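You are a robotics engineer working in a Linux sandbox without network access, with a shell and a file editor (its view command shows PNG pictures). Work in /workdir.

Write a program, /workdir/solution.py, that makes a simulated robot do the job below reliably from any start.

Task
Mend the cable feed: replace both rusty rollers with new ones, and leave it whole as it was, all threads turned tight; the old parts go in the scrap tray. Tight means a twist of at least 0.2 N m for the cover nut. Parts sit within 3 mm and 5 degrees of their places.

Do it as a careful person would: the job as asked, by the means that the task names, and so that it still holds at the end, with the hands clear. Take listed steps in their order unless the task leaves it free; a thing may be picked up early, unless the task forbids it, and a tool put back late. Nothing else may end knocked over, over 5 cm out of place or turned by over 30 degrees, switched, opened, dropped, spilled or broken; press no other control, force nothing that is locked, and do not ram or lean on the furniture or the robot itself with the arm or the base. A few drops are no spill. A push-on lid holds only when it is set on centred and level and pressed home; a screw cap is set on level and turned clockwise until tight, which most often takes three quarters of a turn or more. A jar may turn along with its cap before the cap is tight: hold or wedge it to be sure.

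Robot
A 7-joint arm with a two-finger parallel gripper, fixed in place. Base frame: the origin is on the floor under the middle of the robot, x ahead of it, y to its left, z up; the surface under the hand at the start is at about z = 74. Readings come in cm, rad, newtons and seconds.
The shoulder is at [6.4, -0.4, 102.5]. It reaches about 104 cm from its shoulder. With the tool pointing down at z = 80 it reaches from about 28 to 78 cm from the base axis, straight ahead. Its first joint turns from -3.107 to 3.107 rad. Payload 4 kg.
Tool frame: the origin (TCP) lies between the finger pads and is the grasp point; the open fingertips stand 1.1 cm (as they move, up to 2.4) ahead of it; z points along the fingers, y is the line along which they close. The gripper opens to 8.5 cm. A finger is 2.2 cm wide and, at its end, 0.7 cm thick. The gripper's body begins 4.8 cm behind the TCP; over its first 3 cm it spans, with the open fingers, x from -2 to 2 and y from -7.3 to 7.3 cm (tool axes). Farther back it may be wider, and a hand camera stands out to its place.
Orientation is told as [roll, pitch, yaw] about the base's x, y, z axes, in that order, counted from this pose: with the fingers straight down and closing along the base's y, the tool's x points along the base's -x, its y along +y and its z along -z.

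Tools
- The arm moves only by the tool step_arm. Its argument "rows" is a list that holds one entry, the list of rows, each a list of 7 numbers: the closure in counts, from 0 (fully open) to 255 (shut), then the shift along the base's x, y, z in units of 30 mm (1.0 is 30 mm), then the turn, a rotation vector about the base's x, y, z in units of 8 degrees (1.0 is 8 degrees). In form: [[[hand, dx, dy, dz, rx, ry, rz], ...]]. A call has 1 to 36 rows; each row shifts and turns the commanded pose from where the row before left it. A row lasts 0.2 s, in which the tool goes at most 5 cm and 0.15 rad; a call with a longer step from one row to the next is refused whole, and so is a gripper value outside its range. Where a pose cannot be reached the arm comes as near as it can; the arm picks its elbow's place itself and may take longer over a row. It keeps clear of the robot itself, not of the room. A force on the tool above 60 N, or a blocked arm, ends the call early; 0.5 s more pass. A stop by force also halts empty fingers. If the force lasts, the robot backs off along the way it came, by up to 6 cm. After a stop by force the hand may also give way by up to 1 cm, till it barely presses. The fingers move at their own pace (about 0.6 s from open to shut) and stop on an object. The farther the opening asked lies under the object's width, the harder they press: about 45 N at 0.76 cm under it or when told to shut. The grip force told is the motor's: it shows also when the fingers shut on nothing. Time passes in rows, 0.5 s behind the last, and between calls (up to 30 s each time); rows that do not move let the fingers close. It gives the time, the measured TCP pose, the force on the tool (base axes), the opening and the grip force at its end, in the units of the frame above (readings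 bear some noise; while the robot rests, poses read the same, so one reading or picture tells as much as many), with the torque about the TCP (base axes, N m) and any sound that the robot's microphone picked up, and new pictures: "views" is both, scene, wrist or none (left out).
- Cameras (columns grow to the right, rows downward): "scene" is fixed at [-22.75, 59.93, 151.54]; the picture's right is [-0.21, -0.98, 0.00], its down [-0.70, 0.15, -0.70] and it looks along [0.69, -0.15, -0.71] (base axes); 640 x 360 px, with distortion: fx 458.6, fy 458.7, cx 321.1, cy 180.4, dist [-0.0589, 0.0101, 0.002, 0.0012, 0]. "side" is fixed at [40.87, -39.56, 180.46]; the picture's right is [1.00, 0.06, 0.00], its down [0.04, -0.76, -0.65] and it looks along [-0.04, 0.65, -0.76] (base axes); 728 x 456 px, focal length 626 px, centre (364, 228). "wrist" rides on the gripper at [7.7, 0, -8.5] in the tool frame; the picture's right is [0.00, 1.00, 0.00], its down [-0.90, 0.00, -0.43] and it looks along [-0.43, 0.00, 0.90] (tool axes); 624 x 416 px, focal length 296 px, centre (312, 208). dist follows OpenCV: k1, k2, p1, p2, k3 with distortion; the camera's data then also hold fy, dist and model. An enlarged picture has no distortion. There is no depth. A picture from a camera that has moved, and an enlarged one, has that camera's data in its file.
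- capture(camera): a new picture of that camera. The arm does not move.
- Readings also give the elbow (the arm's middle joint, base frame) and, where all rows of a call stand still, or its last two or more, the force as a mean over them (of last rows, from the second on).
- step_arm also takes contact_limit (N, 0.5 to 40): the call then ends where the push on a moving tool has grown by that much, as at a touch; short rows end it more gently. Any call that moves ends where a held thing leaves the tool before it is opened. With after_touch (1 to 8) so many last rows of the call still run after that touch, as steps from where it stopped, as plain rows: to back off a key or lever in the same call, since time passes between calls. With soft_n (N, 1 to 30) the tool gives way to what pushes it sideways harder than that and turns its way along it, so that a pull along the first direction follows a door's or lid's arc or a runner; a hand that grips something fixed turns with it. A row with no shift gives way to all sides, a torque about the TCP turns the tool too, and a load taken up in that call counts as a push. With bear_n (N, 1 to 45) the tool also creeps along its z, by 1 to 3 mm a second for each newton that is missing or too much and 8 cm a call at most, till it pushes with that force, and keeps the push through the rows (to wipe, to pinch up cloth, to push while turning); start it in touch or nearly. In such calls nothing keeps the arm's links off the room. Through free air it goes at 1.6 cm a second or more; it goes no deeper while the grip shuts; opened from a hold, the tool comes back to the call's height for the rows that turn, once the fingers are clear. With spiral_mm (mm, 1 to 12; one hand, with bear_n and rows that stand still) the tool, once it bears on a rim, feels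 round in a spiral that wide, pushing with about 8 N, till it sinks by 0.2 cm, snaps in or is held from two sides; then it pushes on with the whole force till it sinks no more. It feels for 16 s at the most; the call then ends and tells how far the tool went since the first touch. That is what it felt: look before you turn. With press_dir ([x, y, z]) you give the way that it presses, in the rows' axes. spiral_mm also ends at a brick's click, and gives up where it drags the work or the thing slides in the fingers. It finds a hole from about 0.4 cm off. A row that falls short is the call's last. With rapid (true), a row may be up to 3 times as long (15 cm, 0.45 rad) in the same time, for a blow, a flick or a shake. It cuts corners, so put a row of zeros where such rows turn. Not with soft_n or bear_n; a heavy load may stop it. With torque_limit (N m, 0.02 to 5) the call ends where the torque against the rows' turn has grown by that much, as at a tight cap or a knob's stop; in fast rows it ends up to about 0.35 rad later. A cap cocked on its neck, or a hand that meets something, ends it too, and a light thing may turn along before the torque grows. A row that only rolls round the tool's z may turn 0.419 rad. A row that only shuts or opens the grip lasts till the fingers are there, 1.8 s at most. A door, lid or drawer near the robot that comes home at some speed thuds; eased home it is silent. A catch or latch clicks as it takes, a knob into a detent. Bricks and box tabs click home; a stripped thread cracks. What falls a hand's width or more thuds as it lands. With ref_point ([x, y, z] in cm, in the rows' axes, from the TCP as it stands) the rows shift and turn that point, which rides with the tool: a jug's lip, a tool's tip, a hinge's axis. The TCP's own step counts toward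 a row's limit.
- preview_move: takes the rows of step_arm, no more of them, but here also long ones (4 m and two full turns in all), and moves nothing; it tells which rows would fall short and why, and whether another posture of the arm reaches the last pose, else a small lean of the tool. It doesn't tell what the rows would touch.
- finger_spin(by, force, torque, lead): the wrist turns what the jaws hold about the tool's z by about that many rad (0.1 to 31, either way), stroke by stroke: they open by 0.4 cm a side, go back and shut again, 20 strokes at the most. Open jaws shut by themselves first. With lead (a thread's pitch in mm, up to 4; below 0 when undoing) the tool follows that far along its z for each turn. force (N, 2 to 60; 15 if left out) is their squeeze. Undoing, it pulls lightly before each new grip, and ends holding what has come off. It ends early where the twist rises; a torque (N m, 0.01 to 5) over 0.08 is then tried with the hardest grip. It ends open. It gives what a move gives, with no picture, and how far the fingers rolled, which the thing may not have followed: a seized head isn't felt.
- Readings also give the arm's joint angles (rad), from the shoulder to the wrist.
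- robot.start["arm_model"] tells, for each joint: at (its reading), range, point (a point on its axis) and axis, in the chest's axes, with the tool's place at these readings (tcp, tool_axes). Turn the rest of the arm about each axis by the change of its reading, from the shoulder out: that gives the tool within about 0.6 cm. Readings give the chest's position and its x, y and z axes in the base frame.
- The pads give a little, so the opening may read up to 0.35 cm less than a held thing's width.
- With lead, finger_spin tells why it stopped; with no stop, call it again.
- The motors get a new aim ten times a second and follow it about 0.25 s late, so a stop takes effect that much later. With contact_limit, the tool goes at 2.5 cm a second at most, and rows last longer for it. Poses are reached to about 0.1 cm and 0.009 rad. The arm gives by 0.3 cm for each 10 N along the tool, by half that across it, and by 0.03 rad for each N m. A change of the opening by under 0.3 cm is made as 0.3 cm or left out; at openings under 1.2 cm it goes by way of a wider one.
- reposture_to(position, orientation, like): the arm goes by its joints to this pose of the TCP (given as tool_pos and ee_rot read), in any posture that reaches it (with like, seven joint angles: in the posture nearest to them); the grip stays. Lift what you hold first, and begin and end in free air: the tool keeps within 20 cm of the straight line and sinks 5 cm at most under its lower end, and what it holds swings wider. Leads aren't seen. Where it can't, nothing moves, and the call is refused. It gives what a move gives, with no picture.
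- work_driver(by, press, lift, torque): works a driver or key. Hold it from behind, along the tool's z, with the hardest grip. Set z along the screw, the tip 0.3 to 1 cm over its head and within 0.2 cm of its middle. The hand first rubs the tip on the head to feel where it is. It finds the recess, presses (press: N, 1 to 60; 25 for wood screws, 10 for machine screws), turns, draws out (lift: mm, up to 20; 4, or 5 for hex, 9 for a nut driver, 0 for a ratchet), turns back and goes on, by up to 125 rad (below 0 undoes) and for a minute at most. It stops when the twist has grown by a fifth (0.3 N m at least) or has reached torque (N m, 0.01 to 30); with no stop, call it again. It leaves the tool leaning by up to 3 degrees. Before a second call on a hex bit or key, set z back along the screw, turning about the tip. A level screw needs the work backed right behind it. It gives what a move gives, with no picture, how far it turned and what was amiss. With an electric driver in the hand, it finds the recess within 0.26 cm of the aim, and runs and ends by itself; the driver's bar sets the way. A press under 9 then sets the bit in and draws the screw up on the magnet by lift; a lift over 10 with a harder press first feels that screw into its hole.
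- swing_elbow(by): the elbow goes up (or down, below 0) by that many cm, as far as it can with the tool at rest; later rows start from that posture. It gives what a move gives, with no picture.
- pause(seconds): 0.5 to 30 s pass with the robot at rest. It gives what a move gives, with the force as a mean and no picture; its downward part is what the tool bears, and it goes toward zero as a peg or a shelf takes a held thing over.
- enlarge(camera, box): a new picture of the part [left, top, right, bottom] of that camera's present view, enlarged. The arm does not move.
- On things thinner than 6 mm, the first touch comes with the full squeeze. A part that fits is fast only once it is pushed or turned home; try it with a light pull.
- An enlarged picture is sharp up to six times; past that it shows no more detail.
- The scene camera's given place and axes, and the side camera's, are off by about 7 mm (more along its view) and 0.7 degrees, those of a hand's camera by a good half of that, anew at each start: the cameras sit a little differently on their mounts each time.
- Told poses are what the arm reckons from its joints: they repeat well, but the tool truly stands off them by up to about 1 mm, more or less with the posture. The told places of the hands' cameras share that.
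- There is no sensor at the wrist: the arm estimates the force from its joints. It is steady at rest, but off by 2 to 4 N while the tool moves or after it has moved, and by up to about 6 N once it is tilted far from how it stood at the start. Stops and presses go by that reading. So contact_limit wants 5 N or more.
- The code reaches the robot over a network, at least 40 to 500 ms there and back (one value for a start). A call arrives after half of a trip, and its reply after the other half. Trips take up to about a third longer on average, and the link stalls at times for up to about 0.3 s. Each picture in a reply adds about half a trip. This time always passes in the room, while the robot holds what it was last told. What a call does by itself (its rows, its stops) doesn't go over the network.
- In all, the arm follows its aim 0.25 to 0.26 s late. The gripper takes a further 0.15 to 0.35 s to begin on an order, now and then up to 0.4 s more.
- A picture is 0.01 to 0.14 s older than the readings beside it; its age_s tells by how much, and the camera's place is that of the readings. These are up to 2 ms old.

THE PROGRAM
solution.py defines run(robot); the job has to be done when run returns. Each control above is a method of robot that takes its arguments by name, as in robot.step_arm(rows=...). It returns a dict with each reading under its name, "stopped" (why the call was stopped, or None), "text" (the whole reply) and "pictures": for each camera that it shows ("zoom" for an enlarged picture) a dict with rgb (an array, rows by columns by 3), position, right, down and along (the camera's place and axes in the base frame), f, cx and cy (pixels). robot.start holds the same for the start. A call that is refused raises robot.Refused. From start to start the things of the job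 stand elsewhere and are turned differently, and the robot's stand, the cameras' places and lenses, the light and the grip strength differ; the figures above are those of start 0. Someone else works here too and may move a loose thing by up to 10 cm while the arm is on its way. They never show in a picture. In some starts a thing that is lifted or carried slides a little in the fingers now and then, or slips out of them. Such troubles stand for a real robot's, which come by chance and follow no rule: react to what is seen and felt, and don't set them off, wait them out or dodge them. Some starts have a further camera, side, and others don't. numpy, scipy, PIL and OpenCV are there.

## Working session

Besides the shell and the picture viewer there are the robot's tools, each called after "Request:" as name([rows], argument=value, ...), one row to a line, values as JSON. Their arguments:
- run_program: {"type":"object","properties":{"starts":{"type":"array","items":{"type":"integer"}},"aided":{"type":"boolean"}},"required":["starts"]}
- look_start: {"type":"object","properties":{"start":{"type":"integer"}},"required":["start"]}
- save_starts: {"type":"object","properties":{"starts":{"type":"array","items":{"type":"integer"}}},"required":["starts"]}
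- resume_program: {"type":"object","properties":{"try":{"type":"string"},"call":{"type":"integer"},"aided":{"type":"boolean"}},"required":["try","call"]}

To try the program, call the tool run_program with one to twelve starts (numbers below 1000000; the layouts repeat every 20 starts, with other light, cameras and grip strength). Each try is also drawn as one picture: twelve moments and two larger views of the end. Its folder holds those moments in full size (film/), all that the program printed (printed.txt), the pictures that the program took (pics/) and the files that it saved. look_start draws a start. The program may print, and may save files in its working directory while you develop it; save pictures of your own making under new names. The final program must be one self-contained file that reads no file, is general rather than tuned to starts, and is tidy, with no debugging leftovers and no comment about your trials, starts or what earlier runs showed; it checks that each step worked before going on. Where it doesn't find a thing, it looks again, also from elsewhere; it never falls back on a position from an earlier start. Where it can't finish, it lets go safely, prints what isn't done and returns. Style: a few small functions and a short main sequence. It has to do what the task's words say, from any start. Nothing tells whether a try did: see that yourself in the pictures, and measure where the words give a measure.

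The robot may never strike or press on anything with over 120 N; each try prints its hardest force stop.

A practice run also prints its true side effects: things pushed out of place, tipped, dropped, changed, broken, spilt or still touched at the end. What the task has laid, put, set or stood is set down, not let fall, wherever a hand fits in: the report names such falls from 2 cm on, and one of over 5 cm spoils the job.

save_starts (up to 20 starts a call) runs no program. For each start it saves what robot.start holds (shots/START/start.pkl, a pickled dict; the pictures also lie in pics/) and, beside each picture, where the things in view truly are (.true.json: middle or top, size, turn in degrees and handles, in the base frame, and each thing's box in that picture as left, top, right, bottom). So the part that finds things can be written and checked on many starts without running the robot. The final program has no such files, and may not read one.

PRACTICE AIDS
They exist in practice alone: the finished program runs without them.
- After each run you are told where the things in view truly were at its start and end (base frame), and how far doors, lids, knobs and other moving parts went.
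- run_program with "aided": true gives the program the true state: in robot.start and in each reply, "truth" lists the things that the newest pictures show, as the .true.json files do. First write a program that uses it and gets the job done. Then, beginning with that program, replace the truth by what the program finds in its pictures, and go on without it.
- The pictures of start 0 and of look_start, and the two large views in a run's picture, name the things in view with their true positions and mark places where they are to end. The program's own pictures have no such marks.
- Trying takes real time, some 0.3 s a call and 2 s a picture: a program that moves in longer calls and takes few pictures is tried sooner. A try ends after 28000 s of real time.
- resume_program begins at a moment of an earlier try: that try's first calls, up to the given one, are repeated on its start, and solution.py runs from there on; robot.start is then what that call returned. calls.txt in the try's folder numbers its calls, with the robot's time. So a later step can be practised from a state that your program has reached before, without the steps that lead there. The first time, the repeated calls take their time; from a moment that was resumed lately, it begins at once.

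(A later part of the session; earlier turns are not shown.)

```bash
cd /workdir && sed -n 400,760p solution.py
```

```text
    def roll(self, angle, rise=0.0, **options):
        shares = np.linspace(0, 1, int(abs(angle) / 22) + 2)[1:]
        return self.follow([(self.at + share * rise * UP, yawed(share * angle) * self.turn) for share in shares],
                           **options)

    def stay(self, rows=1, **options):
        return self.read(self.robot.step_arm(rows=[[[self.closure, 0, 0, 0, 0, 0, 0]] * rows], **options))

    def open(self, width):
        closure, self.held = float(255 * (1 - width / FULL_OPENING)), None
        if abs(closure - self.closure) > 1:
            self.closure = closure
            self.stay()

    def shut(self, part):
        self.closure = 255.0
        self.stay()
        if not self.grips(part):
            raise Mishap(f"the fingers did not close on the {part.name}")

    def unwind(self, at):
        """Goes to a pose in free air by the joints, with the elbow up and the wrist joint centred.
        Where the robot finds no way there, it goes straight toward it and asks again."""
        orientation = [0, 0, float(np.radians(nearest_angle(easy_yaw(at), 0)))]
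        like = [float(np.radians(heading(at - SHOULDER))), 0.3, 0, 1.55, 0, 1.3, 0]
        for _ in range(3):
            try:
                return self.read(self.robot.reposture_to(position=at.tolist(), orientation=orientation, like=like))
            except self.robot.Refused:
                self.move(self.at + (at - self.at) / 4)
        raise Mishap("the arm finds no way to its easiest posture")

    def view(self, picture):
        return View(picture, self.at + self.turn.apply(self.mount[0]), (self.turn * self.mount[1]).as_matrix())

    def look(self):
        return self.view(self.stay(views="wrist")["pictures"]["wrist"])

    def hold(self):
        """Where the held part's top sits in the hand and how it is turned there; None if it is not to be seen."""
        part = self.held
        self.stay()
        middles = self.at - self.turn.apply(np.outer(part.grip + np.arange(0, 2.1, 0.5), UP))
        leans = np.outer(np.arange(-36, 37, 6), [0, 1, 0])
        box = [110, 116, 514, 385] if part is COVER else [192, 176, 432, 336]
        view = self.view(self.robot.enlarge(camera="wrist", box=box)["pictures"]["zoom"])
        top, turn, quality = leaning_pose(view, part, middles, self.turn, leans, (0.5, 0.5, 0.5, 0, 10))
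        return (self.turn.inv().apply(top - self.at), self.turn.inv() * turn) if quality > 0.45 else None

    def calibrate(self, sightings, studs):
        """Corrects the camera's mount so that all sightings of the two stud tips agree; returns the tips."""
        offset, axes = self.mount
        at, turns, rays, index = (np.array(column) for column in zip(*sightings))
        turns = Rotation.from_quat(turns)

        def mount(x):
            return offset + x[:3], axes * Rotation.from_rotvec(x[3:6], degrees=True)

        def tips(x):
            return np.c_[x[6:10].reshape(2, 2), np.full(2, x[10])]

        def misfit(x):
            eyes, sights = at + turns.apply(mount(x)[0]), (turns * mount(x)[1]).apply(rays)
            miss = eyes + sights * ((x[10] - eyes[:, 2]) / sights[:, 2])[:, None] - tips(x)[index]
            return np.r_[miss[:, :2].ravel(), apart(*tips(x)) - 2 * STUD_U, 0.05 * x[:6],
                         0.2 * (x[10] - ROUGH_BENCH_Z - STUD_HEIGHT)]

        first = least_squares(misfit, np.r_[np.zeros(6), studs[:, :2].ravel(), studs[0, 2]])
        fit = least_squares(misfit, first.x, loss="cauchy", f_scale=0.04)
        if len(sightings) < 8 or np.median(abs(fit.fun)) > 0.05:
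            raise Mishap("the views of the feed do not agree")
        self.mount = mount(fit.x)
        return tips(fit.x)


# ---------------------------------------------------------------- the bench

class Bench:
    """The feed's frame, and a map of where the bench around it is bare."""
    HALF, STEP = 50, 0.4

    def __init__(self, studs):
        self.origin = studs.mean(0) - STUD_HEIGHT * UP
        self.yaw = nearest_angle(heading(np.cross(studs[1] - studs[0], UP)), easy_yaw(self.origin), 180)
        self.turn = yawed(self.yaw + 90)
        self.grid = plane_grid(self.origin, self.HALF, self.STEP)
        self.bare, self.once_bare = np.zeros((2, *self.grid.shape[:2]), bool)
        self.last_seen = {NUT: [], ROLLER: [], RUSTY: [], COVER: []}
        self.cover_place, self.snags = None, []

    def point(self, u, v, height):
        """u runs along the studs, v away from the robot."""
        return self.origin + self.turn.apply([u, v, height])

    def local(self, points):
        return (points - self.origin) @ self.turn.as_matrix()

    def above(self, point, height):
        return at_height(point, self.origin[2] + height)

    def note(self, view):
        """Updates the map from that part of a picture which the fingers never cover."""
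        colours = view.colours(self.grid)
        seen = np.isfinite(colours[..., 0]) & (view.pixels(self.grid)[..., 1] < FINGER_ROW)
        self.bare[seen] = ndimage.binary_opening(is_wood(colours), np.ones((3, 3)))[seen]
        self.once_bare |= ndimage.binary_opening(self.bare, iterations=4)

    def sample(self, field, points):
        cells = (points - self.origin)[..., 1::-1] / self.STEP + len(field) // 2
        return ndimage.map_coordinates(field, np.moveaxis(cells, -1, 0), order=1, mode="nearest")

    def room(self, points, apart_from=None):
        """The distance to the nearest thing on the bench, or to its edge; below zero over them."""
        taken = ndimage.binary_opening(~self.bare, np.ones((2, 2)), border_value=1)
        for top in sum(self.last_seen.values(), []):
            taken |= apart(self.grid, top) < 1.6
        if apart_from is not None:
            taken &= apart(self.grid, apart_from) > 2.4
        distance = ndimage.distance_transform_edt(~taken) - ndimage.distance_transform_edt(taken)
        return self.sample(distance * self.STEP, points)

    def feed_room(self, points, level=0.0):
        """The distance to the nearest piece of the feed that is higher than level; below zero inside it."""
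        u, v, _ = np.moveaxis(abs(self.local(points)), -1, 0)
        pieces = ((PLATE_HEIGHT, np.maximum(u - PLATE_HALF_SIZE[0], v - PLATE_HALF_SIZE[1])),
                  (BODY_HEIGHT, np.maximum(0.56 * u + 0.83 * v, v) - 4.15), (ROLLER_HEIGHT, np.hypot(u, v) - 3.5),
                  (STUD_HEIGHT, np.hypot(u - STUD_U, v) - 1.2), (np.inf, np.hypot(u, v) - 1.5))
        return np.min([distance for height, distance in pieces if height > level], axis=0)

    def headroom(self, points):
        """The distance to whatever is large enough to be tall; below zero over it."""
        core = ndimage.distance_transform_edt(~self.once_bare) * self.STEP > 7.5
        return self.sample(ndimage.distance_transform_edt(~core) * self.STEP - 7.5, points)

    def is_loose(self, point):
        """Whether a thing seen here lies on the bench, rather than on the feed or in the background."""
        return self.headroom(point[None])[0] > 0 and self.feed_room(point) > 0.6

    def could_rest(self, part, middles, axes):
        """Whether a part could lie in these poses: on the feed, or low over the open bench."""
        foot = self.local(middles)[:, 2] - (abs(axes[:, 2]) * part.height + apart(axes, 0) * part.width) / 2
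        ground = np.select([self.feed_room(middles, PLATE_HEIGHT) < 0, self.feed_room(middles) < 0],
                           [BODY_HEIGHT, PLATE_HEIGHT])
        return (foot > ground - 0.5) & ((ground > 0) | (foot < TRAY_RIM + 0.4)) & (self.headroom(middles) > 0)

    def carry_height(self, point, yaw):
        """A held part goes no higher than the feed calls for, so that a fall does it little harm."""
        room = self.feed_room(point + yawed(yaw).apply(FINGER_OUTLINE), BODY_HEIGHT).min()
        return np.clip(TRAVEL_HEIGHT - 1.5 * (room - 1.8), CARRY_HEIGHT, TRAVEL_HEIGHT)

    def clear_yaw(self, top):
        """The yaw that keeps fingers, hand and camera clearest of the things around a part."""
        twists = np.arange(-150, 151, 5)
        yaws = easy_yaw(top) + twists
        turns = yawed(yaws[:, None]).as_matrix().transpose(0, 2, 1)
        room = self.feed_room(top + FINGER_OUTLINE @ turns, self.local(top)[2] - 1.4)
        if self.feed_room(top) > 0:
            room = np.minimum(room, self.room(top + FINGER_OUTLINE @ turns, top))
        fingers = (np.clip(1.0 - room, 0, 3) ** 2).sum(1)
        hand = np.maximum(2.0 - self.headroom(top + HAND_OUTLINE @ turns), 0).sum(1)
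        failed = sum(abs(nearest_angle(yaws - yaw, 0, 180)) < 18 for place, yaw in self.snags if apart(place, top) < 1)
        return yaws[(fingers + hand + 0.02 * abs(twists) + 100 * failed).argmin()]

    def parking(self, part, near, leaning=False):
        """The top of a part on a bare place near a point, on the robot's side. A leaning hand needs more space."""
        spread = self.grid[:, :, None] + np.outer([-4.5, 0, 4.5], self.turn.apply([1, 0, 0]))
        if part is COVER:
            room = self.room(spread).min(2)
        else:
            room = np.minimum(self.room(self.grid), apart(spread, self.cover_place).min(2) - 2.5)
        reach = apart(self.grid, SHOULDER)
        handy = (self.local(self.grid)[..., 1] < 0) & (room > 3.6) & (33 < reach) & (reach < 67)
        if leaning:
            handy &= (44 < reach) & (reach < 62) & (self.feed_room(self.grid, BODY_HEIGHT) > 12)
        merit = 10 * handy + np.minimum(room, 5.5) - 0.08 * apart(self.grid, near)
        return self.grid.reshape(-1, 3)[merit.argmax()] + part.height * UP

    def tray(self, view):
        """The middle of the largest green patch on the bench, the yaw of its short side and its size, or None."""
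        grid = plane_grid(self.origin + TRAY_RIM * UP, self.HALF, 0.2)
        green = ndimage.binary_opening(is_green(view.colours(grid)), iterations=2)
        labels, count = ndimage.label(ndimage.binary_dilation(green, iterations=8))
        areas = np.bincount(labels[green], minlength=count + 1)
        if areas.max() < 300:
            return None
        middle, size, yaw = cv2.minAreaRect(np.float32(grid[green & (labels == areas.argmax())][:, :2]))
        return self.above(middle, TRAY_FLOOR), yaw + 90 * (size[0] > size[1]), np.sort(size)[::-1]


# ---------------------------------------------------------------- the job

class Job:
    def __init__(self, robot):
        self.robot, self.arm, self.bench = robot, Arm(robot), None
        self.tray_place, self.pins, self.scrapped, self.tight = None, [], [], set()

    # ------------------------------------------------ getting about and looking

    def hop(self, point, yaw, height):
        """Goes straight to a height over a point; with a part in the hand, at the height for carrying it."""
        arm, bench = self.arm, self.bench
        if not arm.held:
            return arm.go(bench.above(point, height), yaw)
        yaw = nearest_angle(yaw, easy_yaw(point))
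        count = int(max(apart(point, arm.at) / 2.2, abs(yaw - arm.yaw) / 7.5)) + 1
        path = [(bench.above(at, bench.carry_height(at, angle)), angle)
                for at, angle in zip(np.linspace(arm.at, point, count + 1), np.linspace(arm.yaw, yaw, count + 1))]
        if abs(path[0][0][2] - arm.at[2]) > 0.5:
            arm.go(*path[0])
        arm.follow((at, upright(at, angle)) for at, angle in path[1:])

    def travel(self, point, yaw, height=TRAVEL_HEIGHT):
        """Goes over a point. Behind the feed stands the leaflet, so long ways and turns pass in front of it."""
        arm, bench = self.arm, self.bench
        if not arm.held and bench.local(arm.at)[2] < TRAVEL_HEIGHT - 0.5:
            self.hop(arm.at, arm.yaw, TRAVEL_HEIGHT)
        if apart(point, arm.at) > 3 or abs(nearest_angle(yaw - arm.yaw, 0)) > 20:
            for end, end_yaw in ((arm.at, arm.yaw), (bench.above(point, height), yaw)):
                u, v, end_height = bench.local(end)
                if v > 3:
                    self.hop(bench.point(u, 0, 0), end_yaw, end_height)
        self.hop(point, yaw, height)

    def look(self):
        view = self.arm.look()
        if not self.arm.held:
            self.bench.note(view)
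        return view

    def survey(self):
        """Yields views that together cover the bench: first one round, then more from other places."""
        for u, v, twist in ((0, -2, 0), (-18, -2, -90), (18, -2, 90), (-15, -8, 0), (15, -8, 0),
                            (-28, 0, -60), (6, -6, -90), (-6, -6, 90), (26, 0, 60)):
            self.travel(self.bench.point(u, v, 0), self.bench.yaw + twist, SURVEY_HEIGHT)
            yield self.look()

    def loose(self, view, part, around, reach):
        return [top for top in spot(view, part, self.bench.above(around, part.height), reach)
                if self.bench.is_loose(top) and all(apart(top, scrap) > 2 for scrap in self.scrapped)]

    def seated(self, part, top, yaw, within=0.25):
        """Whether the part is seen at this place on the feed."""
        self.travel(top, yaw)
        return bool(spot(self.look(), part, top, within))

    def likely_places(self, part):
        while self.bench.last_seen[part]:
            yield self.bench.last_seen[part].pop()
        for view in self.survey():
            yield from self.loose(view, part, self.bench.origin, 45)

    def find(self, part):
        """Looks for a part on the bench until it is seen from right above; returns its top and a yaw to take it."""
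        for place in self.likely_places(part):
            self.travel(place, self.bench.yaw if part is COVER else self.bench.clear_yaw(place))
            view = self.look()
            for top in self.loose(view, part, place, 12):
                return standing_pose(view, part, top, self.bench.yaw if part is COVER else self.bench.clear_yaw(top))
        self.arm.fallen = part, self.bench.origin
        raise Mishap(f"no {part.name} stands on the bench")

    def tray_places(self):
        for _ in range(3):
            if self.tray_place is not None:
                yield self.tray_place
        for view in self.survey():
            tray = self.bench.tray(view)
            if tray:
                yield tray[:2]

    def find_tray(self):
        """Looks at the whole tray from above and notes what lies in it; returns its middle and yaw."""
        for middle, yaw in self.tray_places():
            yaw = nearest_angle(yaw, easy_yaw(middle), 180)
            self.travel(middle + yawed(yaw).apply([3, 0, 0]), yaw)
            view = self.look()
            tray = self.bench.tray(view)
            self.tray_place = tray and tray[:2]
            if tray and (abs(tray[2] - TRAY_SIZE - 0.3) < 1.2).all():
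                middle, yaw = self.tray_place
                if not self.arm.held:
                    self.scrapped = [top for top in spot(view, RUSTY, middle + RUSTY.height * UP, 7)
                                     if (abs(yawed(-yaw).apply(top - middle)[1::-1]) < TRAY_SIZE / 2).all()]
                return middle, nearest_angle(yaw, self.arm.yaw, 180)
        raise Mishap("the scrap tray is not to be seen")

    def seats(self, part):
        """Where the tops of the nuts, or of the three rollers, sit on the feed."""
        if part is NUT:
            return [self.stud(side) + THREAD_LENGTH / 2 * UP for side in (-1, 1)]
        return [*self.pins, 3 * self.bench.point(0, 0, ROLLER_HEIGHT) - sum(self.pins)]

    def find_fallen(self, part, place):
        """Looks round a place from three sides, then again from close by; returns the part's middle and axis."""
        bench = self.bench
        for reach, height, least in ((12, 16, 0.14), (1.5, TRAVEL_HEIGHT, 0.17)):
            views = []
            for twist in (-110, 0, 110):
                self.travel(place, easy_yaw(place) + twist, height)
                views.append(self.look())
            seated = [top for top in self.seats(part) if any(spot(view, part, top, 0.5) for view in views)]
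            others = [(part, top) for top in seated + self.scrapped + bench.last_seen[part]]
            others += [(COVER, top) for view in views for top in self.loose(view, COVER, place, reach + 3)]
            for view, other in product(views, others):
                view.hide(*other)
            box = bench.above(place - reach, 0.6), bench.above(place + reach, COVER_HEIGHT + 1)
            place, axis, score = lying_pose(views, part, *box, partial(bench.could_rest, part))
            if score < least:
                return None
        return place, axis

    # ------------------------------------------------ taking and putting

    def straddle(self, part, top, yaw, gap, pitch=0):
        """Lowers the open fingers round a part from above it, at least far enough for a shallow grip."""
        grip = top + part.grip * UP
        self.arm.open(part.width + gap)
        blocked = any(self.arm.feel(grip + over * UP, upright(grip, yaw) * pitched(pitch)) for over in (2.2, 0))
        if blocked and self.arm.at[2] > grip[2] + 0.6:
            self.bench.snags.append((top, yaw))
            raise Mishap(f"the fingers met something over the {part.name}")

    def lift(self, part):
        """Draws a gripped part straight up out of its seat. Tells whether it came free."""
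        self.arm.held = part
        if self.arm.move(self.arm.at + (part.depth + 0.8) * UP, pace=0.4, contact_limit=12):
            self.arm.held = None
        return self.arm.held is part

    def take(self, part, top, yaw, gap, pitch=0):
        self.straddle(part, top, yaw, gap, pitch)
        self.arm.shut(part)
        if not self.lift(part):
            raise Mishap(f"the {part.name} did not come free")

    def pick(self, part):
        """Takes a part from the bench. It may have been moved, so the last look is from close by."""
        for _ in range(TRIES):
            self.arm.open(part.width + 1.6)
            top, yaw = self.find(part)
            self.travel(top, yaw)
            self.arm.go(top + (part.grip + 4.5) * UP, yaw)
            view = self.arm.look()
            for close in spot(view, part, top, 1.5):
                if part is NUT and spot(view, UPTURNED_NUT, close, 0.5):
                    self.arm.fallen = part, close
                    raise Mishap("the nut lies upside down")
                return self.take(part, *standing_pose(view, part, close, yaw), gap=1.6)
            self.bench.last_seen[part].append(top)
        raise Mishap(f"the {part.name} is not where it was seen")

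    def lower(self, top, yaw, depth, hold):
        """Lowers the held part, level, till it touches. Returns the TCP's height at which it is home."""
        offset, tilt = hold
        turn = yawed(yaw) * tilt.inv()
        home = top - turn.apply(offset)
        self.arm.move(home + (depth + 1.6) * UP, turn)
        self.arm.move(home + (depth + 0.6) * UP, turn)
        self.arm.feel(self.arm.at - (depth + 0.9) * UP)
        return home[2]
```

```bash
cd /workdir && sed -n 760,1100p solution.py
```

```text
        return home[2]

    def set_down(self, top, yaw):
        """Stands the held part on the bench or in the tray."""
        part = self.arm.held
        self.travel(top, yaw)
        hold = self.arm.hold()
        home = self.lower(top, yaw, 0.4 if hold else 1.5, hold or (-part.grip * UP, LEVEL))
        if self.arm.at[2] > home + (0.7 if hold else 2.0):
            raise Mishap(f"something is in the way of the {part.name}")
        self.arm.open(part.width + 1.0)

    def park(self):
        """Puts the held part on a free place. One that had fallen is not yet known to stand upright there."""
        part = self.arm.held
        top = self.bench.parking(part, self.arm.at)
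        self.bench.bare &= apart(self.bench.grid, top) > part.width / 2
        self.set_down(top, self.bench.yaw if part is COVER else self.bench.clear_yaw(top))
        if self.arm.fallen:
            self.arm.fallen = part, top
        else:
            self.bench.last_seen[part].append(top)
        self.travel(top, self.arm.yaw)
        self.look()

    def tip(self, part, middle, axis):
        """Takes a part across its axis and puts it down with the hand leaning, up to 75 degrees nearer to upright."""
        arm, bench, top = self.arm, self.bench, middle + part.height / 2 * UP
        tilt, twist = np.degrees(np.arccos(axis[2])), nearest_angle(heading(-axis) - easy_yaw(top), 0)
        yaw = easy_yaw(top) + np.clip(twist, -150, 150) if 25 < tilt < 155 else bench.clear_yaw(top)
        pitch = -15 if tilt > 75 and bench.feed_room(top, BODY_HEIGHT) > 10 else 0
        self.travel(top, yaw)
        self.take(part, top, yaw, 1.6, pitch)
        place = bench.above(bench.parking(part, bench.point(-20, -5, 0), leaning=True), part.width / 2)
        yaw = easy_yaw(place) + 60 * np.sign(bench.local(place)[0])
        self.travel(place, yaw)
        self.lower(place, yaw, 0.6, (pitched(-pitch).apply(middle - top - part.grip * UP), pitched(-min(tilt, 60))))
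        arm.open(part.width + 1.0)
        arm.fallen = part, place
        self.withdraw()

    def stand_up(self, part, place):
        """Stands a fallen part upright on the bench. Tells whether it was found near the place."""
        for _ in range(TRIES):
            found = self.find_fallen(part, place)
            if not found:
                return False
            middle, axis = found
            if part is not NUT:
                axis = axis * np.sign(axis @ (UP + 0.5 * unit(at_height(middle - SHOULDER, 0))))
            top = middle + part.height / 2 * UP
            if axis[2] < 0.9:
                self.tip(part, middle, axis)
            elif self.bench.is_loose(top) and self.bench.local(top)[2] < part.height + 0.3:
                self.bench.last_seen[part].append(self.bench.above(top, part.height))
                return True
            else:
                self.travel(top, self.bench.clear_yaw(top))
                self.take(part, top, self.arm.yaw, gap=1.6)
                self.park()
            place = self.arm.fallen[1]
        raise Mishap(f"the {part.name} does not stand upright")

    def recover(self):
        """After a slip, a small part is back in its seat or lies somewhere, most likely close by."""
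        part, place = self.arm.fallen
        if part is not COVER and not any(apart(top, place) < 1 and self.seated(part, top, self.arm.yaw, 0.6)
                                         for top in self.seats(part)):
            elsewhere = [self.bench.point(u, -6, 0) for u in (0, -20, 20)]
            if not any(self.stand_up(part, around) for around in (place, *elsewhere)):
                print(f"The fallen {part.name} is not to be seen.")
        self.arm.fallen = None

    def fit(self, part, top, yaw):
        """Fetches a part and slides it onto its pin or studs."""
        self.pick(part)
        self.travel(top, yaw)
        hold = self.arm.hold()
        if not hold or abs(hold[0][0]) > 0.7 or lean(hold[1]) > 7:
            raise Mishap(f"the {part.name} sits askew in the fingers")
        home = self.lower(top, yaw, part.depth, hold)
        if self.arm.at[2] > home + 0.3:
            self.arm.stay(3, bear_n=8, spiral_mm=4)
        if abs(self.arm.at[2] - home) > 0.35:
            raise Mishap(f"the {part.name} did not slide home")
        self.arm.open(part.width + 0.8)

    def withdraw(self):
        """Raises the empty hand clear of everything and brings the arm back to its easiest posture."""
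        if self.bench:
            self.travel(self.arm.at, self.arm.yaw, SURVEY_HEIGHT)
            self.arm.unwind(self.bench.point(self.bench.local(self.arm.at)[0] / 2, -4, SURVEY_HEIGHT))

    def let_go(self):
        """Puts down whatever the hand holds and withdraws. Tells whether it could."""
        for _ in range(TRIES):
            try:
                if self.arm.held:
                    self.park()
                self.arm.open(max(self.arm.width + 0.8, 3.4) if self.arm.closure == 255 else self.arm.width)
                self.withdraw()
                return True
            except (Mishap, self.robot.Refused) as mishap:
                print("While letting go:", mishap)
        return False

    # ------------------------------------------------ the steps

    def glimpse_feed(self):
        """Sweeps the camera over the bench till it sees two nuts with the cover's boss between them."""
        bearing = red_bearing(self.robot.start)
        for swing, radius in ((0, 55), (0, 45), (20, 50), (-20, 50), (45, 45), (-45, 45)):
            place = at_height(SHOULDER + yawed(bearing + swing).apply([radius, 0, 0]), ROUGH_BENCH_Z + 35)
            self.arm.unwind(place)
            view = self.arm.look()
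            for nuts in combinations(spot(view, NUT, at_height(place, ROUGH_BENCH_Z + STUD_HEIGHT), 40), 2):
                boss = np.mean(nuts, axis=0) + (COVER_HEIGHT - STUD_HEIGHT) * UP
                if abs(apart(*nuts) - 2 * STUD_U) < 0.8 and spot(view, COVER, boss, 1):
                    return np.array(nuts)
        raise Mishap("the feed is not to be seen")

    def find_feed(self):
        """Finds the studs and calibrates the hand camera on them, from all sides, two heights and leaning."""
        arm, studs, sightings = self.arm, self.glimpse_feed(), []
        rough = Bench(studs)
        for twist, roll, over in ((0, 0, 17), (-120, 0, 8), (-45, 0, 6), (0, -22, 8), (0, 22, 8),
                                  (45, 0, 6), (120, 0, 8)):
            turn = yawed(rough.yaw + twist) * Rotation.from_euler("x", roll, degrees=True)
            arm.move(studs.mean(0) + turn.apply(over * UP), turn)
            view = arm.look()
            for index, stud in enumerate(studs):
                for top in spot(view, NUT, stud, 2):
                    ray = (stud_tip(view, top) - view.position) @ view.axes
                    sightings.append((arm.at, arm.turn.as_quat(), ray, index))
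        self.bench = Bench(arm.calibrate(sightings, studs))

    def find_supplies(self):
        """Maps the bench, notes the tray and the new rollers, and keeps a place free for the cover."""
        rollers = self.bench.last_seen[ROLLER]
        for count, view in enumerate(self.survey(), 1):
            for top in self.loose(view, ROLLER, self.bench.origin, 45):
                if all(apart(top, known) > 2.5 for known in rollers):
                    rollers.append(top)
            tray = self.bench.tray(view)
            if tray and (self.tray_place is None or tray[2].prod() > 0.9 * TRAY_SIZE.prod()):
                self.tray_place = tray[:2]
            if count >= 3 and len(rollers) >= 2 and self.tray_place:
                self.bench.cover_place = self.bench.parking(COVER, self.bench.origin)
                return
        raise Mishap("the tray or the new rollers are not to be seen")

    def stud(self, side):
        return self.bench.point(side * STUD_U, 0, STUD_HEIGHT)

    def nut_on(self, side):
        return self.seated(NUT, self.stud(side) + 0.3 * UP, self.bench.yaw, within=0.6)

    def nut_top(self, side):
        """Looks how high the nut stands on its stud."""
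        stud = self.stud(side)
        self.travel(stud, self.arm.yaw)
        view = self.look()
        for seen in spot(view, NUT, stud, 0.8):
            seen, _ = standing_pose(view, NUT, seen, 0)
            ray = seen - view.position
            return at_height(stud, stud[2] + ray[2] * (stud - seen)[:2] @ ray[:2] / (ray[:2] @ ray[:2]))
        raise Mishap("there is no nut on the stud")

    def regrip_nut(self, stud, twist):
        self.arm.open(NUT.width + 0.85)
        self.arm.roll(easy_yaw(stud) + twist - self.arm.yaw)
        if apart(self.arm.at, stud) > 0.06:
            self.arm.move(at_height(stud, self.arm.at[2]), yawed(self.arm.yaw))
        self.arm.shut(NUT)

    def remove_nut(self, side):
        stud, rise = self.stud(side), THREAD_PITCH * STROKE / 360
        self.travel(stud, easy_yaw(stud) - STROKE / 2)
        self.straddle(NUT, self.nut_top(side), self.arm.yaw, gap=0.85)
        self.arm.shut(NUT)
        for stroke in range(1, 14):
            self.arm.roll(STROKE, rise)
            if stroke * rise > THREAD_LENGTH and self.lift(NUT):
                return self.park()
            self.regrip_nut(stud, -STROKE / 2)
        raise Mishap("the nut did not come off")

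    def remove_cover(self):
        top = self.bench.point(0, 0, COVER_HEIGHT)
        self.travel(top, self.bench.yaw)
        self.take(COVER, top, self.bench.yaw, gap=1.4)
        self.park()

    def cover_on(self):
        return self.seated(COVER, self.bench.point(0, 0, COVER_HEIGHT), self.bench.yaw)

    def find_rusty(self):
        middle = self.bench.point(0, 0, ROLLER_HEIGHT)
        for twist in (0, 50, -50):
            self.travel(middle + yawed(self.bench.yaw + twist).apply([3, 0, 0]), self.bench.yaw + twist)
            view = self.look()
            self.pins = [standing_pose(view, RUSTY, top, 0)[0] for top in spot(view, RUSTY, middle, 3)]
            if len(self.pins) == 2:
                return
        raise Mishap("two rusty rollers are not to be seen")

    def pin_pose(self, index):
        """A roller's place, and the yaw at which the fingers pass its neighbours."""
        top = self.pins[index]
        return top, nearest_angle(heading(top - self.bench.origin), easy_yaw(top), 180)

    def scrap_roller(self, index):
        if self.seated(RUSTY, *self.pin_pose(index), within=0.6):
            self.take(RUSTY, *self.pin_pose(index), gap=0.75)
        else:
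            self.pick(RUSTY)
        middle, yaw = self.find_tray()
        slots = middle + yawed(yaw).apply([(x, y, RUSTY.height) for y in (0, -2.5, 2.5) for x in (-2.5, 2.5)])
        self.set_down(max(slots, key=lambda slot: min([4.5] + [apart(slot, top) for top in self.scrapped])), yaw)

    def in_tray(self, count):
        self.find_tray()
        return len(self.scrapped) >= count

    def fit_roller(self, index):
        self.fit(ROLLER, *self.pin_pose(index))

    def roller_on(self, index):
        return self.seated(ROLLER, *self.pin_pose(index))

    def fit_cover(self):
        self.fit(COVER, self.bench.point(0, 0, COVER_HEIGHT), self.bench.yaw)

    def fit_nut(self, side):
        self.fit(NUT, self.stud(side) + THREAD_LENGTH * UP, self.bench.yaw)

    def tighten_nut(self, side):
        """Runs the nut down with long strokes of the wrist and turns it tight. As the torque reading is rough,
        a last short turn follows, as firm as the fingers can make it."""
        arm, stud = self.arm, self.stud(side)
        self.travel(stud, easy_yaw(stud) + STROKE / 2)
        self.straddle(NUT, self.nut_top(side), arm.yaw, gap=0.85)
        for _ in range(7):
            self.regrip_nut(stud, STROKE / 2)
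            if arm.roll(-STROKE, -THREAD_PITCH * STROKE / 360, torque_limit=TIGHT_TORQUE):
                break
        self.regrip_nut(stud, 0)
        for _ in range(3):
            reply = arm.read(self.robot.finger_spin(by=12, force=30, lead=10 * THREAD_PITCH, torque=TIGHT_TORQUE))
            arm.closure = 255 * (1 - arm.width / FULL_OPENING)
            if "rose to the torque" in reply["text"]:
                self.regrip_nut(stud, 30)
                arm.roll(-60)
                arm.open(NUT.width + 0.85)
                return self.tight.add(side)
        raise Mishap("the nut did not come tight")

    def nut_tight(self, side):
        return side in self.tight and self.nut_top(side)[2] < self.stud(side)[2] + THREAD_LENGTH / 2

    def steps(self):
        """Each step's name, its action, and the check that it has worked (None: the action checks itself)."""
        yield "find the feed", self.find_feed, None
        yield "find the tray and the new rollers", self.find_supplies, None
        for side in (-1, 1):
            yield "take off a nut", partial(self.remove_nut, side), lambda side=side: not self.nut_on(side)
        yield "take off the cover", self.remove_cover, lambda: not self.cover_on()
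        yield "find the rusty rollers", self.find_rusty, None
        for index in (0, 1):
            yield "scrap a rusty roller", partial(self.scrap_roller, index), partial(self.in_tray, index + 1)
        for index in (0, 1):
            yield "fit a new roller", partial(self.fit_roller, index), partial(self.roller_on, index)
        yield "fit the cover", self.fit_cover, self.cover_on
        for side in (-1, 1):
            yield "put on a nut", partial(self.fit_nut, side), partial(self.nut_on, side)
            yield "tighten a nut", partial(self.tighten_nut, side), partial(self.nut_tight, side)

    def achieve(self, name, action, check):
        """Repeats an action till its check holds, and puts things in order between the attempts."""
        for attempt in range(TRIES + 2):
            try:
                if attempt:
                    if not self.let_go() and self.arm.held:
                        return False
                    if self.arm.fallen:
                        self.recover()
                    if check and check():
                        return True
                action()
                if not check or check():
                    return True
            except (Mishap, self.robot.Refused) as mishap:
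                print(f"{name}: {mishap}")
        return False


def run(robot):
    job = Job(robot)
    steps = list(job.steps())
    while steps and job.achieve(*steps[0]):
        steps.pop(0)
    job.let_go()
    print("Not done: " + ", ".join(name for name, *_ in steps) if steps else "The feed is mended.")
```

Request:
run_program(starts=[20000,21001,22002,23003,24004,25005,26006,27007,28008,29009,30010,31011], aided=false)

```text
start 20000: the program ran to its end; ended at 951 s after 480 calls; force stops 0; side effects: none; picture: runs/032_start20000/film.png
truly, at the start (base frame, cm): feed roller middle [39.5, 30.9, 74.8], turned 49.0 degrees; feed roller middle [28.5, 73.2, 74.8], turned -127.0 degrees; feed cover middle [38.5, 45.6, 80.9], turned -45.0 degrees; cover nut middle [34.9, 49.3, 80.9], turned -45.0 degrees; cover nut middle [42.2, 41.9, 80.9], turned -45.0 degrees; rusty roller middle [36.5, 46.2, 78.2], turned -45.0 degrees; rusty roller middle [39.1, 43.5, 78.2], turned -45.0 degrees; scrap top [54.6, 30.5, 74.4], turned -37.0 degrees; scrap tray middle [54.6, 30.5, 75.4], turned -37.0 degrees
truly, at the end (base frame, cm): feed roller middle [40.0, 47.1, 78.2], turned -45.0 degrees; feed roller middle [36.5, 46.2, 78.2], turned -8.0 degrees; feed roller middle [39.1, 43.6, 78.2], turned -99.0 degrees; feed cover middle [38.6, 45.6, 80.9], turned -45.0 degrees; cover nut middle [42.2, 41.9, 80.9], turned -158.0 degrees; cover nut middle [34.9, 49.3, 80.9], turned -148.0 degrees; rusty roller middle [53.1, 28.6, 75.2], turned 21.0 degrees; rusty roller middle [56.1, 32.6, 75.2], turned -96.0 degrees; scrap top [54.6, 30.5, 74.4], turned -37.0 degrees; leaflet middle [55.8, 55.7, 87.3], turned -45.0 degrees; scrap tray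 middle [54.6, 30.5, 75.4], turned -37.0 degrees
fit a new roller: the new roller slipped out of the fingers
fit a new roller: the new roller sits askew in the fingers
The feed is mended.

start 21001: the program ran to its end; ended at 920 s after 406 calls; force stops 0; side effects: none; picture: runs/032_start21001/film.png
truly, at the start (base frame, cm): feed roller middle [57.4, 33.2, 74.8], turned -162.0 degrees; feed roller middle [24.8, 48.4, 74.8], turned 0.0 degrees; feed cover middle [45.6, 38.5, 80.9], turned -45.0 degrees; cover nut middle [41.9, 42.2, 80.9], turned -45.0 degrees; cover nut middle [49.3, 34.9, 80.9], turned -45.0 degrees; rusty roller middle [43.5, 39.1, 78.2], turned -45.0 degrees; rusty roller middle [46.2, 36.5, 78.2], turned -45.0 degrees; scrap top [60.1, 17.8, 74.4], turned -32.0 degrees
truly, at the end (base frame, cm): feed roller middle [47.1, 40.1, 78.2], turned -45.0 degrees; feed roller middle [43.5, 39.1, 78.2], turned 0.0 degrees; feed roller middle [46.1, 36.5, 78.2], turned 35.0 degrees; feed cover middle [45.7, 38.5, 80.9], turned -45.0 degrees; cover nut middle [49.3, 34.9, 80.9], turned -145.0 degrees; cover nut middle [41.9, 42.2, 80.9], turned -138.0 degrees; rusty roller middle [58.8, 15.7, 75.2], turned 28.0 degrees; rusty roller middle [61.5, 20.0, 75.2], turned -90.0 degrees; scrap top [60.1, 17.8, 74.4], turned -32.0 degrees; leaflet middle [59.6, 52.2, 87.3], turned -46.0 degrees; scrap tray middle [60.1, 17.8, 75.4], turned -32.0 degrees
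The feed is mended.

start 22002: the program ran to its end; ended at 865 s after 414 calls; force stops 0; side effects: none; picture: runs/032_start22002/film.png
truly, at the start (base frame, cm): feed roller middle [50.7, 29.5, 78.2], turned -45.0 degrees; feed roller middle [31.2, 34.9, 74.8], turned 72.0 degrees; feed roller middle [40.0, 36.8, 74.8], turned -128.0 degrees; feed cover middle [49.1, 27.9, 80.9], turned -45.0 degrees; cover nut middle [45.5, 31.6, 80.9], turned -45.0 degrees; cover nut middle [52.8, 24.3, 80.9], turned -45.0 degrees; rusty roller middle [47.1, 28.5, 78.2], turned -45.0 degrees; rusty roller middle [49.7, 25.9, 78.2], turned -45.0 degrees; scrap top [60.2, 12.7, 74.4], turned -44.0 degrees; leaflet middle [64.0, 40.8, 87.3], turned -47.0 degrees
truly, at the end (base frame, cm): feed roller middle [50.7, 29.5, 78.2], turned -45.0 degrees; feed roller middle [49.7, 25.8, 78.2], turned 122.0 degrees; feed roller middle [47.1, 28.5, 78.2], turned 110.0 degrees; feed cover middle [49.1, 28.0, 80.9], turned -45.0 degrees; cover nut middle [52.8, 24.3, 80.9], turned -141.0 degrees; cover nut middle [45.5, 31.6, 80.9], turned -136.0 degrees; rusty roller middle [58.5, 11.0, 75.2], turned 13.0 degrees; rusty roller middle [62.0, 14.6, 75.2], turned -103.0 degrees; scrap top [60.2, 12.7, 74.4], turned -44.0 degrees; leaflet middle [64.0, 40.8, 87.3], turned -47.0 degrees; scrap tray middle [60.2, 12.7, 75.4], turned -44.0 degrees
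take off the cover: the cover slipped out of the fingers
The feed is mended.

start 23003: the program ran to its end; ended at 830 s after 401 calls; force stops 0; side effects: none; picture: runs/032_start23003/film.png
truly, at the start (base frame, cm): feed roller middle [40.1, 33.0, 78.2], turned -45.0 degrees; feed roller middle [25.8, 56.0, 74.8], turned -173.0 degrees; feed roller middle [26.6, 27.8, 74.8], turned 102.0 degrees; feed cover middle [38.5, 31.5, 80.9], turned -45.0 degrees; cover nut middle [34.9, 35.1, 80.9], turned -45.0 degrees; cover nut middle [42.2, 27.8, 80.9], turned -45.0 degrees; rusty roller middle [36.5, 32.0, 78.2], turned -45.0 degrees; rusty roller middle [39.1, 29.4, 78.2], turned -45.0 degrees; scrap top [49.6, 9.5, 74.4], turned -29.0 degrees; scrap tray middle [49.6, 9.5, 75.4], turned -29.0 degrees; leaflet middle [52.6, 45.5, 87.3], turned -45.0 degrees
truly, at the end (base frame, cm): feed roller middle [40.1, 33.0, 78.2], turned -45.0 degrees; feed roller middle [39.0, 29.4, 78.2], turned -15.0 degrees; feed roller middle [36.5, 32.0, 78.2], turned 34.0 degrees; feed cover middle [38.5, 31.5, 80.9], turned -45.0 degrees; cover nut middle [42.2, 27.8, 80.9], turned -151.0 degrees; cover nut middle [34.9, 35.2, 80.9], turned -94.0 degrees; rusty roller middle [48.4, 7.3, 75.2], turned 30.0 degrees; rusty roller middle [50.8, 11.7, 75.2], turned -88.0 degrees; scrap top [49.6, 9.5, 74.4], turned -29.0 degrees; leaflet middle [52.6, 45.5, 87.3], turned -45.0 degrees; scrap tray middle [49.6, 9.5, 75.4], turned -29.0 degrees
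take off a nut: the nut slipped out of the fingers
take off the cover: the cover slipped out of the fingers
The feed is mended.

start 24004: the program ran to its end; ended at 882 s after 403 calls; force stops 0; side effects: none; picture: runs/032_start24004/film.png
truly, at the start (base frame, cm): feed roller middle [37.8, 64.4, 74.8], turned -72.0 degrees; feed roller middle [27.6, 59.1, 74.8], turned -69.0 degrees; feed cover middle [45.6, 52.7, 80.9], turned -45.0 degrees; cover nut middle [41.9, 56.4, 80.9], turned -45.0 degrees; cover nut middle [49.3, 49.0, 80.9], turned -45.0 degrees; rusty roller middle [43.5, 53.2, 78.2], turned -45.0 degrees; rusty roller middle [46.2, 50.6, 78.2], turned -45.0 degrees; scrap top [59.0, 30.2, 74.4], turned -35.0 degrees; scrap tray middle [59.0, 30.2, 75.4], turned -35.0 degrees; leaflet middle [59.6, 66.7, 87.3], turned -45.0 degrees
truly, at the end (base frame, cm): feed roller middle [47.1, 54.2, 78.2], turned -45.0 degrees; feed roller middle [43.6, 53.2, 78.2], turned 165.0 degrees; feed roller middle [46.2, 50.6, 78.2], turned -34.0 degrees; feed cover middle [45.7, 52.7, 80.9], turned -45.0 degrees; cover nut middle [49.3, 49.0, 80.9], turned -159.0 degrees; cover nut middle [41.9, 56.4, 80.9], turned 118.0 degrees; rusty roller middle [57.7, 28.3, 75.2], turned 25.0 degrees; rusty roller middle [60.6, 32.4, 75.2], turned -95.0 degrees; scrap top [59.0, 30.2, 74.4], turned -35.0 degrees; leaflet middle [59.6, 66.7, 87.3], turned -45.0 degrees; scrap tray middle [59.0, 30.2, 75.4], turned -35.0 degrees
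The feed is mended.

start 25005: the program ran to its end; ended at 869 s after 395 calls; force stops 0; side effects: none; picture: runs/032_start25005/film.png
truly, at the start (base frame, cm): feed roller middle [51.1, 52.5, 74.8], turned 57.0 degrees; feed roller middle [37.5, 56.5, 74.8], turned 155.0 degrees; feed cover middle [56.2, 42.1, 80.9], turned -45.0 degrees; cover nut middle [52.5, 45.8, 80.9], turned -45.0 degrees; cover nut middle [59.9, 38.4, 80.9], turned -45.0 degrees; rusty roller middle [54.1, 42.6, 78.2], turned -45.0 degrees; rusty roller middle [56.8, 40.0, 78.2], turned -45.0 degrees; scrap top [67.4, 28.4, 74.4], turned -61.0 degrees
truly, at the end (base frame, cm): feed roller middle [57.7, 43.6, 78.2], turned -45.0 degrees; feed roller middle [54.1, 42.6, 78.2], turned -82.0 degrees; feed roller middle [56.8, 40.0, 78.2], turned -162.0 degrees; feed cover middle [56.2, 42.0, 80.9], turned -45.0 degrees; cover nut middle [59.9, 38.4, 80.9], turned -142.0 degrees; cover nut middle [52.5, 45.8, 80.9], turned -136.0 degrees; rusty roller middle [65.2, 27.3, 75.2], turned -2.0 degrees; rusty roller middle [69.6, 29.8, 75.2], turned -117.0 degrees; scrap top [67.4, 28.4, 74.4], turned -61.0 degrees; leaflet middle [67.1, 58.7, 87.3], turned -47.0 degrees; scrap tray middle [67.4, 28.4, 75.4], turned -61.0 degrees
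The feed is mended.

start 26006: the program ran to its end; ended at 945 s after 429 calls; force stops 0; side effects: none; picture: runs/032_start26006/film.png
truly, at the start (base frame, cm): feed roller middle [54.2, 33.0, 78.2], turned -45.0 degrees; feed roller middle [35.4, 43.1, 74.8], turned -144.0 degrees; feed roller middle [29.6, 40.2, 74.8], turned 66.0 degrees; feed cover middle [52.7, 31.5, 80.9], turned -45.0 degrees; cover nut middle [49.0, 35.2, 80.9], turned -45.0 degrees; cover nut middle [56.4, 27.8, 80.9], turned -45.0 degrees; rusty roller middle [50.6, 32.0, 78.2], turned -45.0 degrees; rusty roller middle [53.2, 29.4, 78.2], turned -45.0 degrees; scrap top [63.7, 10.1, 74.4], turned -48.0 degrees; leaflet middle [66.2, 46.1, 87.3], turned -44.0 degrees
truly, at the end (base frame, cm): feed roller middle [54.2, 33.0, 78.2], turned -45.0 degrees; feed roller middle [50.6, 32.0, 78.2], turned 146.0 degrees; feed roller middle [53.2, 29.4, 78.2], turned 111.0 degrees; feed cover middle [52.7, 31.5, 80.9], turned -45.0 degrees; cover nut middle [56.4, 27.8, 80.9], turned -133.0 degrees; cover nut middle [49.0, 35.2, 80.9], turned -180.0 degrees; rusty roller middle [61.9, 8.4, 75.2], turned 10.0 degrees; rusty roller middle [65.7, 11.8, 75.2], turned -107.0 degrees; scrap top [63.7, 10.1, 74.4], turned -48.0 degrees; leaflet middle [66.2, 46.1, 87.3], turned -44.0 degrees; scrap tray middle [63.7, 10.1, 75.4], turned -48.0 degrees
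take off a nut: the nut slipped out of the fingers
The feed is mended.

start 27007: the program ran to its end; ended at 980 s after 432 calls; force stops 0; side effects: none; picture: runs/032_start27007/film.png
truly, at the start (base frame, cm): feed roller middle [45.4, 24.0, 74.8], turned 118.0 degrees; feed roller middle [34.8, 27.7, 74.8], turned 109.0 degrees; feed cover middle [42.1, 35.0, 80.9], turned -45.0 degrees; cover nut middle [38.4, 38.7, 80.9], turned -45.0 degrees; cover nut middle [45.7, 31.3, 80.9], turned -45.0 degrees; rusty roller middle [40.0, 35.6, 78.2], turned -45.0 degrees; rusty roller middle [42.6, 32.9, 78.2], turned -45.0 degrees; scrap top [59.2, 15.6, 74.4], turned -31.0 degrees; scrap tray middle [59.2, 15.6, 75.4], turned -31.0 degrees; leaflet middle [56.1, 49.1, 87.3], turned -45.0 degrees
truly, at the end (base frame, cm): feed roller middle [43.6, 36.5, 78.2], turned -45.0 degrees; feed roller middle [42.6, 33.0, 78.2], turned 139.0 degrees; feed roller middle [39.9, 35.6, 78.2], turned 51.0 degrees; feed cover middle [42.0, 35.0, 80.9], turned -45.0 degrees; cover nut middle [45.7, 31.3, 80.9], turned -152.0 degrees; cover nut middle [38.4, 38.7, 80.9], turned -141.0 degrees; rusty roller middle [58.0, 13.5, 75.2], turned 28.0 degrees; rusty roller middle [60.5, 17.9, 75.2], turned -90.0 degrees; scrap top [59.2, 15.6, 74.4], turned -31.0 degrees; leaflet middle [56.1, 49.1, 87.3], turned -45.0 degrees; scrap tray middle [59.2, 15.6, 75.4], turned -31.0 degrees
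fit a new roller: the new roller slipped out of the fingers
The feed is mended.

start 28008: the program ran to its end; ended at 887 s after 405 calls; force stops 0; side effects: none; picture: runs/032_start28008/film.png
truly, at the start (base frame, cm): feed roller middle [30.2, 34.2, 74.8], turned 176.0 degrees; feed roller middle [60.3, 23.6, 74.8], turned -12.0 degrees; feed cover middle [45.6, 31.5, 80.9], turned -45.0 degrees; cover nut middle [41.9, 35.2, 80.9], turned -45.0 degrees; cover nut middle [49.3, 27.8, 80.9], turned -45.0 degrees; rusty roller middle [43.5, 32.0, 78.2], turned -45.0 degrees; rusty roller middle [46.2, 29.4, 78.2], turned -45.0 degrees; scrap top [65.6, 11.2, 74.4], turned -37.0 degrees; scrap tray middle [65.6, 11.2, 75.4], turned -37.0 degrees
truly, at the end (base frame, cm): feed roller middle [47.1, 33.0, 78.2], turned -45.0 degrees; feed roller middle [43.5, 32.0, 78.2], turned 106.0 degrees; feed roller middle [46.2, 29.4, 78.2], turned -161.0 degrees; feed cover middle [45.6, 31.6, 80.9], turned -45.0 degrees; cover nut middle [49.3, 27.8, 80.9], turned -145.0 degrees; cover nut middle [41.9, 35.2, 80.9], turned -131.0 degrees; rusty roller middle [64.1, 9.3, 75.2], turned 22.0 degrees; rusty roller middle [67.1, 13.2, 75.2], turned -97.0 degrees; scrap top [65.6, 11.2, 74.4], turned -37.0 degrees; leaflet middle [58.6, 45.7, 87.3], turned -46.0 degrees; scrap tray middle [65.6, 11.2, 75.4], turned -37.0 degrees
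The feed is mended.

start 29009: the program ran to its end; ended at 804 s after 406 calls; force stops 0; side effects: none; picture: runs/032_start29009/film.png
truly, at the start (base frame, cm): feed roller middle [43.6, 36.5, 78.2], turned -45.0 degrees; feed roller middle [33.1, 34.2, 74.8], turned -80.0 degrees; feed roller middle [31.4, 50.1, 74.8], turned -24.0 degrees; feed cover middle [42.1, 35.0, 80.9], turned -45.0 degrees; cover nut middle [38.4, 38.7, 80.9], turned -45.0 degrees; cover nut middle [45.7, 31.3, 80.9], turned -45.0 degrees; rusty roller middle [40.0, 35.6, 78.2], turned -45.0 degrees; rusty roller middle [42.6, 32.9, 78.2], turned -45.0 degrees; scrap top [57.1, 19.1, 74.4], turned -28.0 degrees; leaflet middle [62.4, 42.6, 87.3], turned -46.0 degrees
truly, at the end (base frame, cm): feed roller middle [43.6, 36.5, 78.2], turned -45.0 degrees; feed roller middle [42.7, 32.9, 78.2], turned -27.0 degrees; feed roller middle [40.0, 35.5, 78.2], turned -103.0 degrees; feed cover middle [42.0, 35.0, 80.9], turned -45.0 degrees; cover nut middle [45.7, 31.3, 80.9], turned -151.0 degrees; cover nut middle [38.4, 38.7, 80.9], turned -138.0 degrees; rusty roller middle [58.3, 21.3, 75.2], turned 31.0 degrees; rusty roller middle [56.0, 17.0, 75.2], turned -89.0 degrees; scrap top [57.1, 19.1, 74.4], turned -28.0 degrees; leaflet middle [62.4, 42.6, 87.3], turned -46.0 degrees; scrap tray middle [57.1, 19.1, 75.4], turned -28.0 degrees
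The feed is mended.

start 30010: the program ran to its end; ended at 948 s after 412 calls; force stops 0; side effects: none; picture: runs/032_start30010/film.png
truly, at the start (base frame, cm): feed roller middle [54.2, 40.1, 78.2], turned -45.0 degrees; feed roller middle [52.1, 49.3, 74.8], turned 131.0 degrees; feed roller middle [60.7, 39.5, 74.8], turned 67.0 degrees; feed cover middle [52.7, 38.5, 80.9], turned -45.0 degrees; cover nut middle [49.0, 42.2, 80.9], turned -45.0 degrees; cover nut middle [56.4, 34.9, 80.9], turned -45.0 degrees; rusty roller middle [50.6, 39.1, 78.2], turned -45.0 degrees; rusty roller middle [53.2, 36.5, 78.2], turned -45.0 degrees; scrap top [66.1, 18.7, 74.4], turned -63.0 degrees
truly, at the end (base frame, cm): feed roller middle [54.2, 40.1, 78.2], turned -45.0 degrees; feed roller middle [53.2, 36.5, 78.2], turned -22.0 degrees; feed roller middle [50.6, 39.1, 78.2], turned 166.0 degrees; feed cover middle [52.7, 38.5, 80.9], turned -45.0 degrees; cover nut middle [56.4, 34.9, 80.9], turned -142.0 degrees; cover nut middle [49.0, 42.2, 80.9], turned -134.0 degrees; rusty roller middle [63.9, 17.8, 75.2], turned -4.0 degrees; rusty roller middle [68.3, 19.9, 75.2], turned -123.0 degrees; scrap top [66.1, 18.7, 74.4], turned -63.0 degrees; leaflet middle [66.1, 53.7, 87.3], turned -45.0 degrees; scrap tray middle [66.1, 18.7, 75.4], turned -63.0 degrees
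The feed is mended.

start 31011: the program ran to its end; ended at 912 s after 415 calls; force stops 0; side effects: none; picture: runs/032_start31011/film.png
truly, at the start (base frame, cm): feed roller middle [40.0, 40.1, 78.2], turned -45.0 degrees; feed roller middle [33.7, 26.6, 74.8], turned 162.0 degrees; feed roller middle [26.5, 52.4, 74.8], turned -134.0 degrees; feed cover middle [38.5, 38.5, 80.9], turned -45.0 degrees; cover nut middle [34.9, 42.2, 80.9], turned -45.0 degrees; cover nut middle [42.2, 34.9, 80.9], turned -45.0 degrees; rusty roller middle [36.5, 39.1, 78.2], turned -45.0 degrees; rusty roller middle [39.1, 36.5, 78.2], turned -45.0 degrees; scrap top [59.8, 18.6, 74.4], turned -35.0 degrees
truly, at the end (base frame, cm): feed roller middle [40.0, 40.1, 78.2], turned -45.0 degrees; feed roller middle [36.4, 39.1, 78.2], turned 104.0 degrees; feed roller middle [39.1, 36.4, 78.2], turned -118.0 degrees; feed cover middle [38.6, 38.5, 80.9], turned -45.0 degrees; cover nut middle [42.2, 34.9, 80.9], turned -163.0 degrees; cover nut middle [34.9, 42.2, 80.9], turned -146.0 degrees; rusty roller middle [58.4, 16.6, 75.2], turned 24.0 degrees; rusty roller middle [61.4, 20.7, 75.2], turned -91.0 degrees; scrap top [59.8, 18.6, 74.4], turned -35.0 degrees; leaflet middle [50.7, 53.5, 87.3], turned -44.0 degrees; scrap tray middle [59.8, 18.6, 75.4], turned -35.0 degrees
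take off the cover: the cover slipped out of the fingers
The feed is mended.
```

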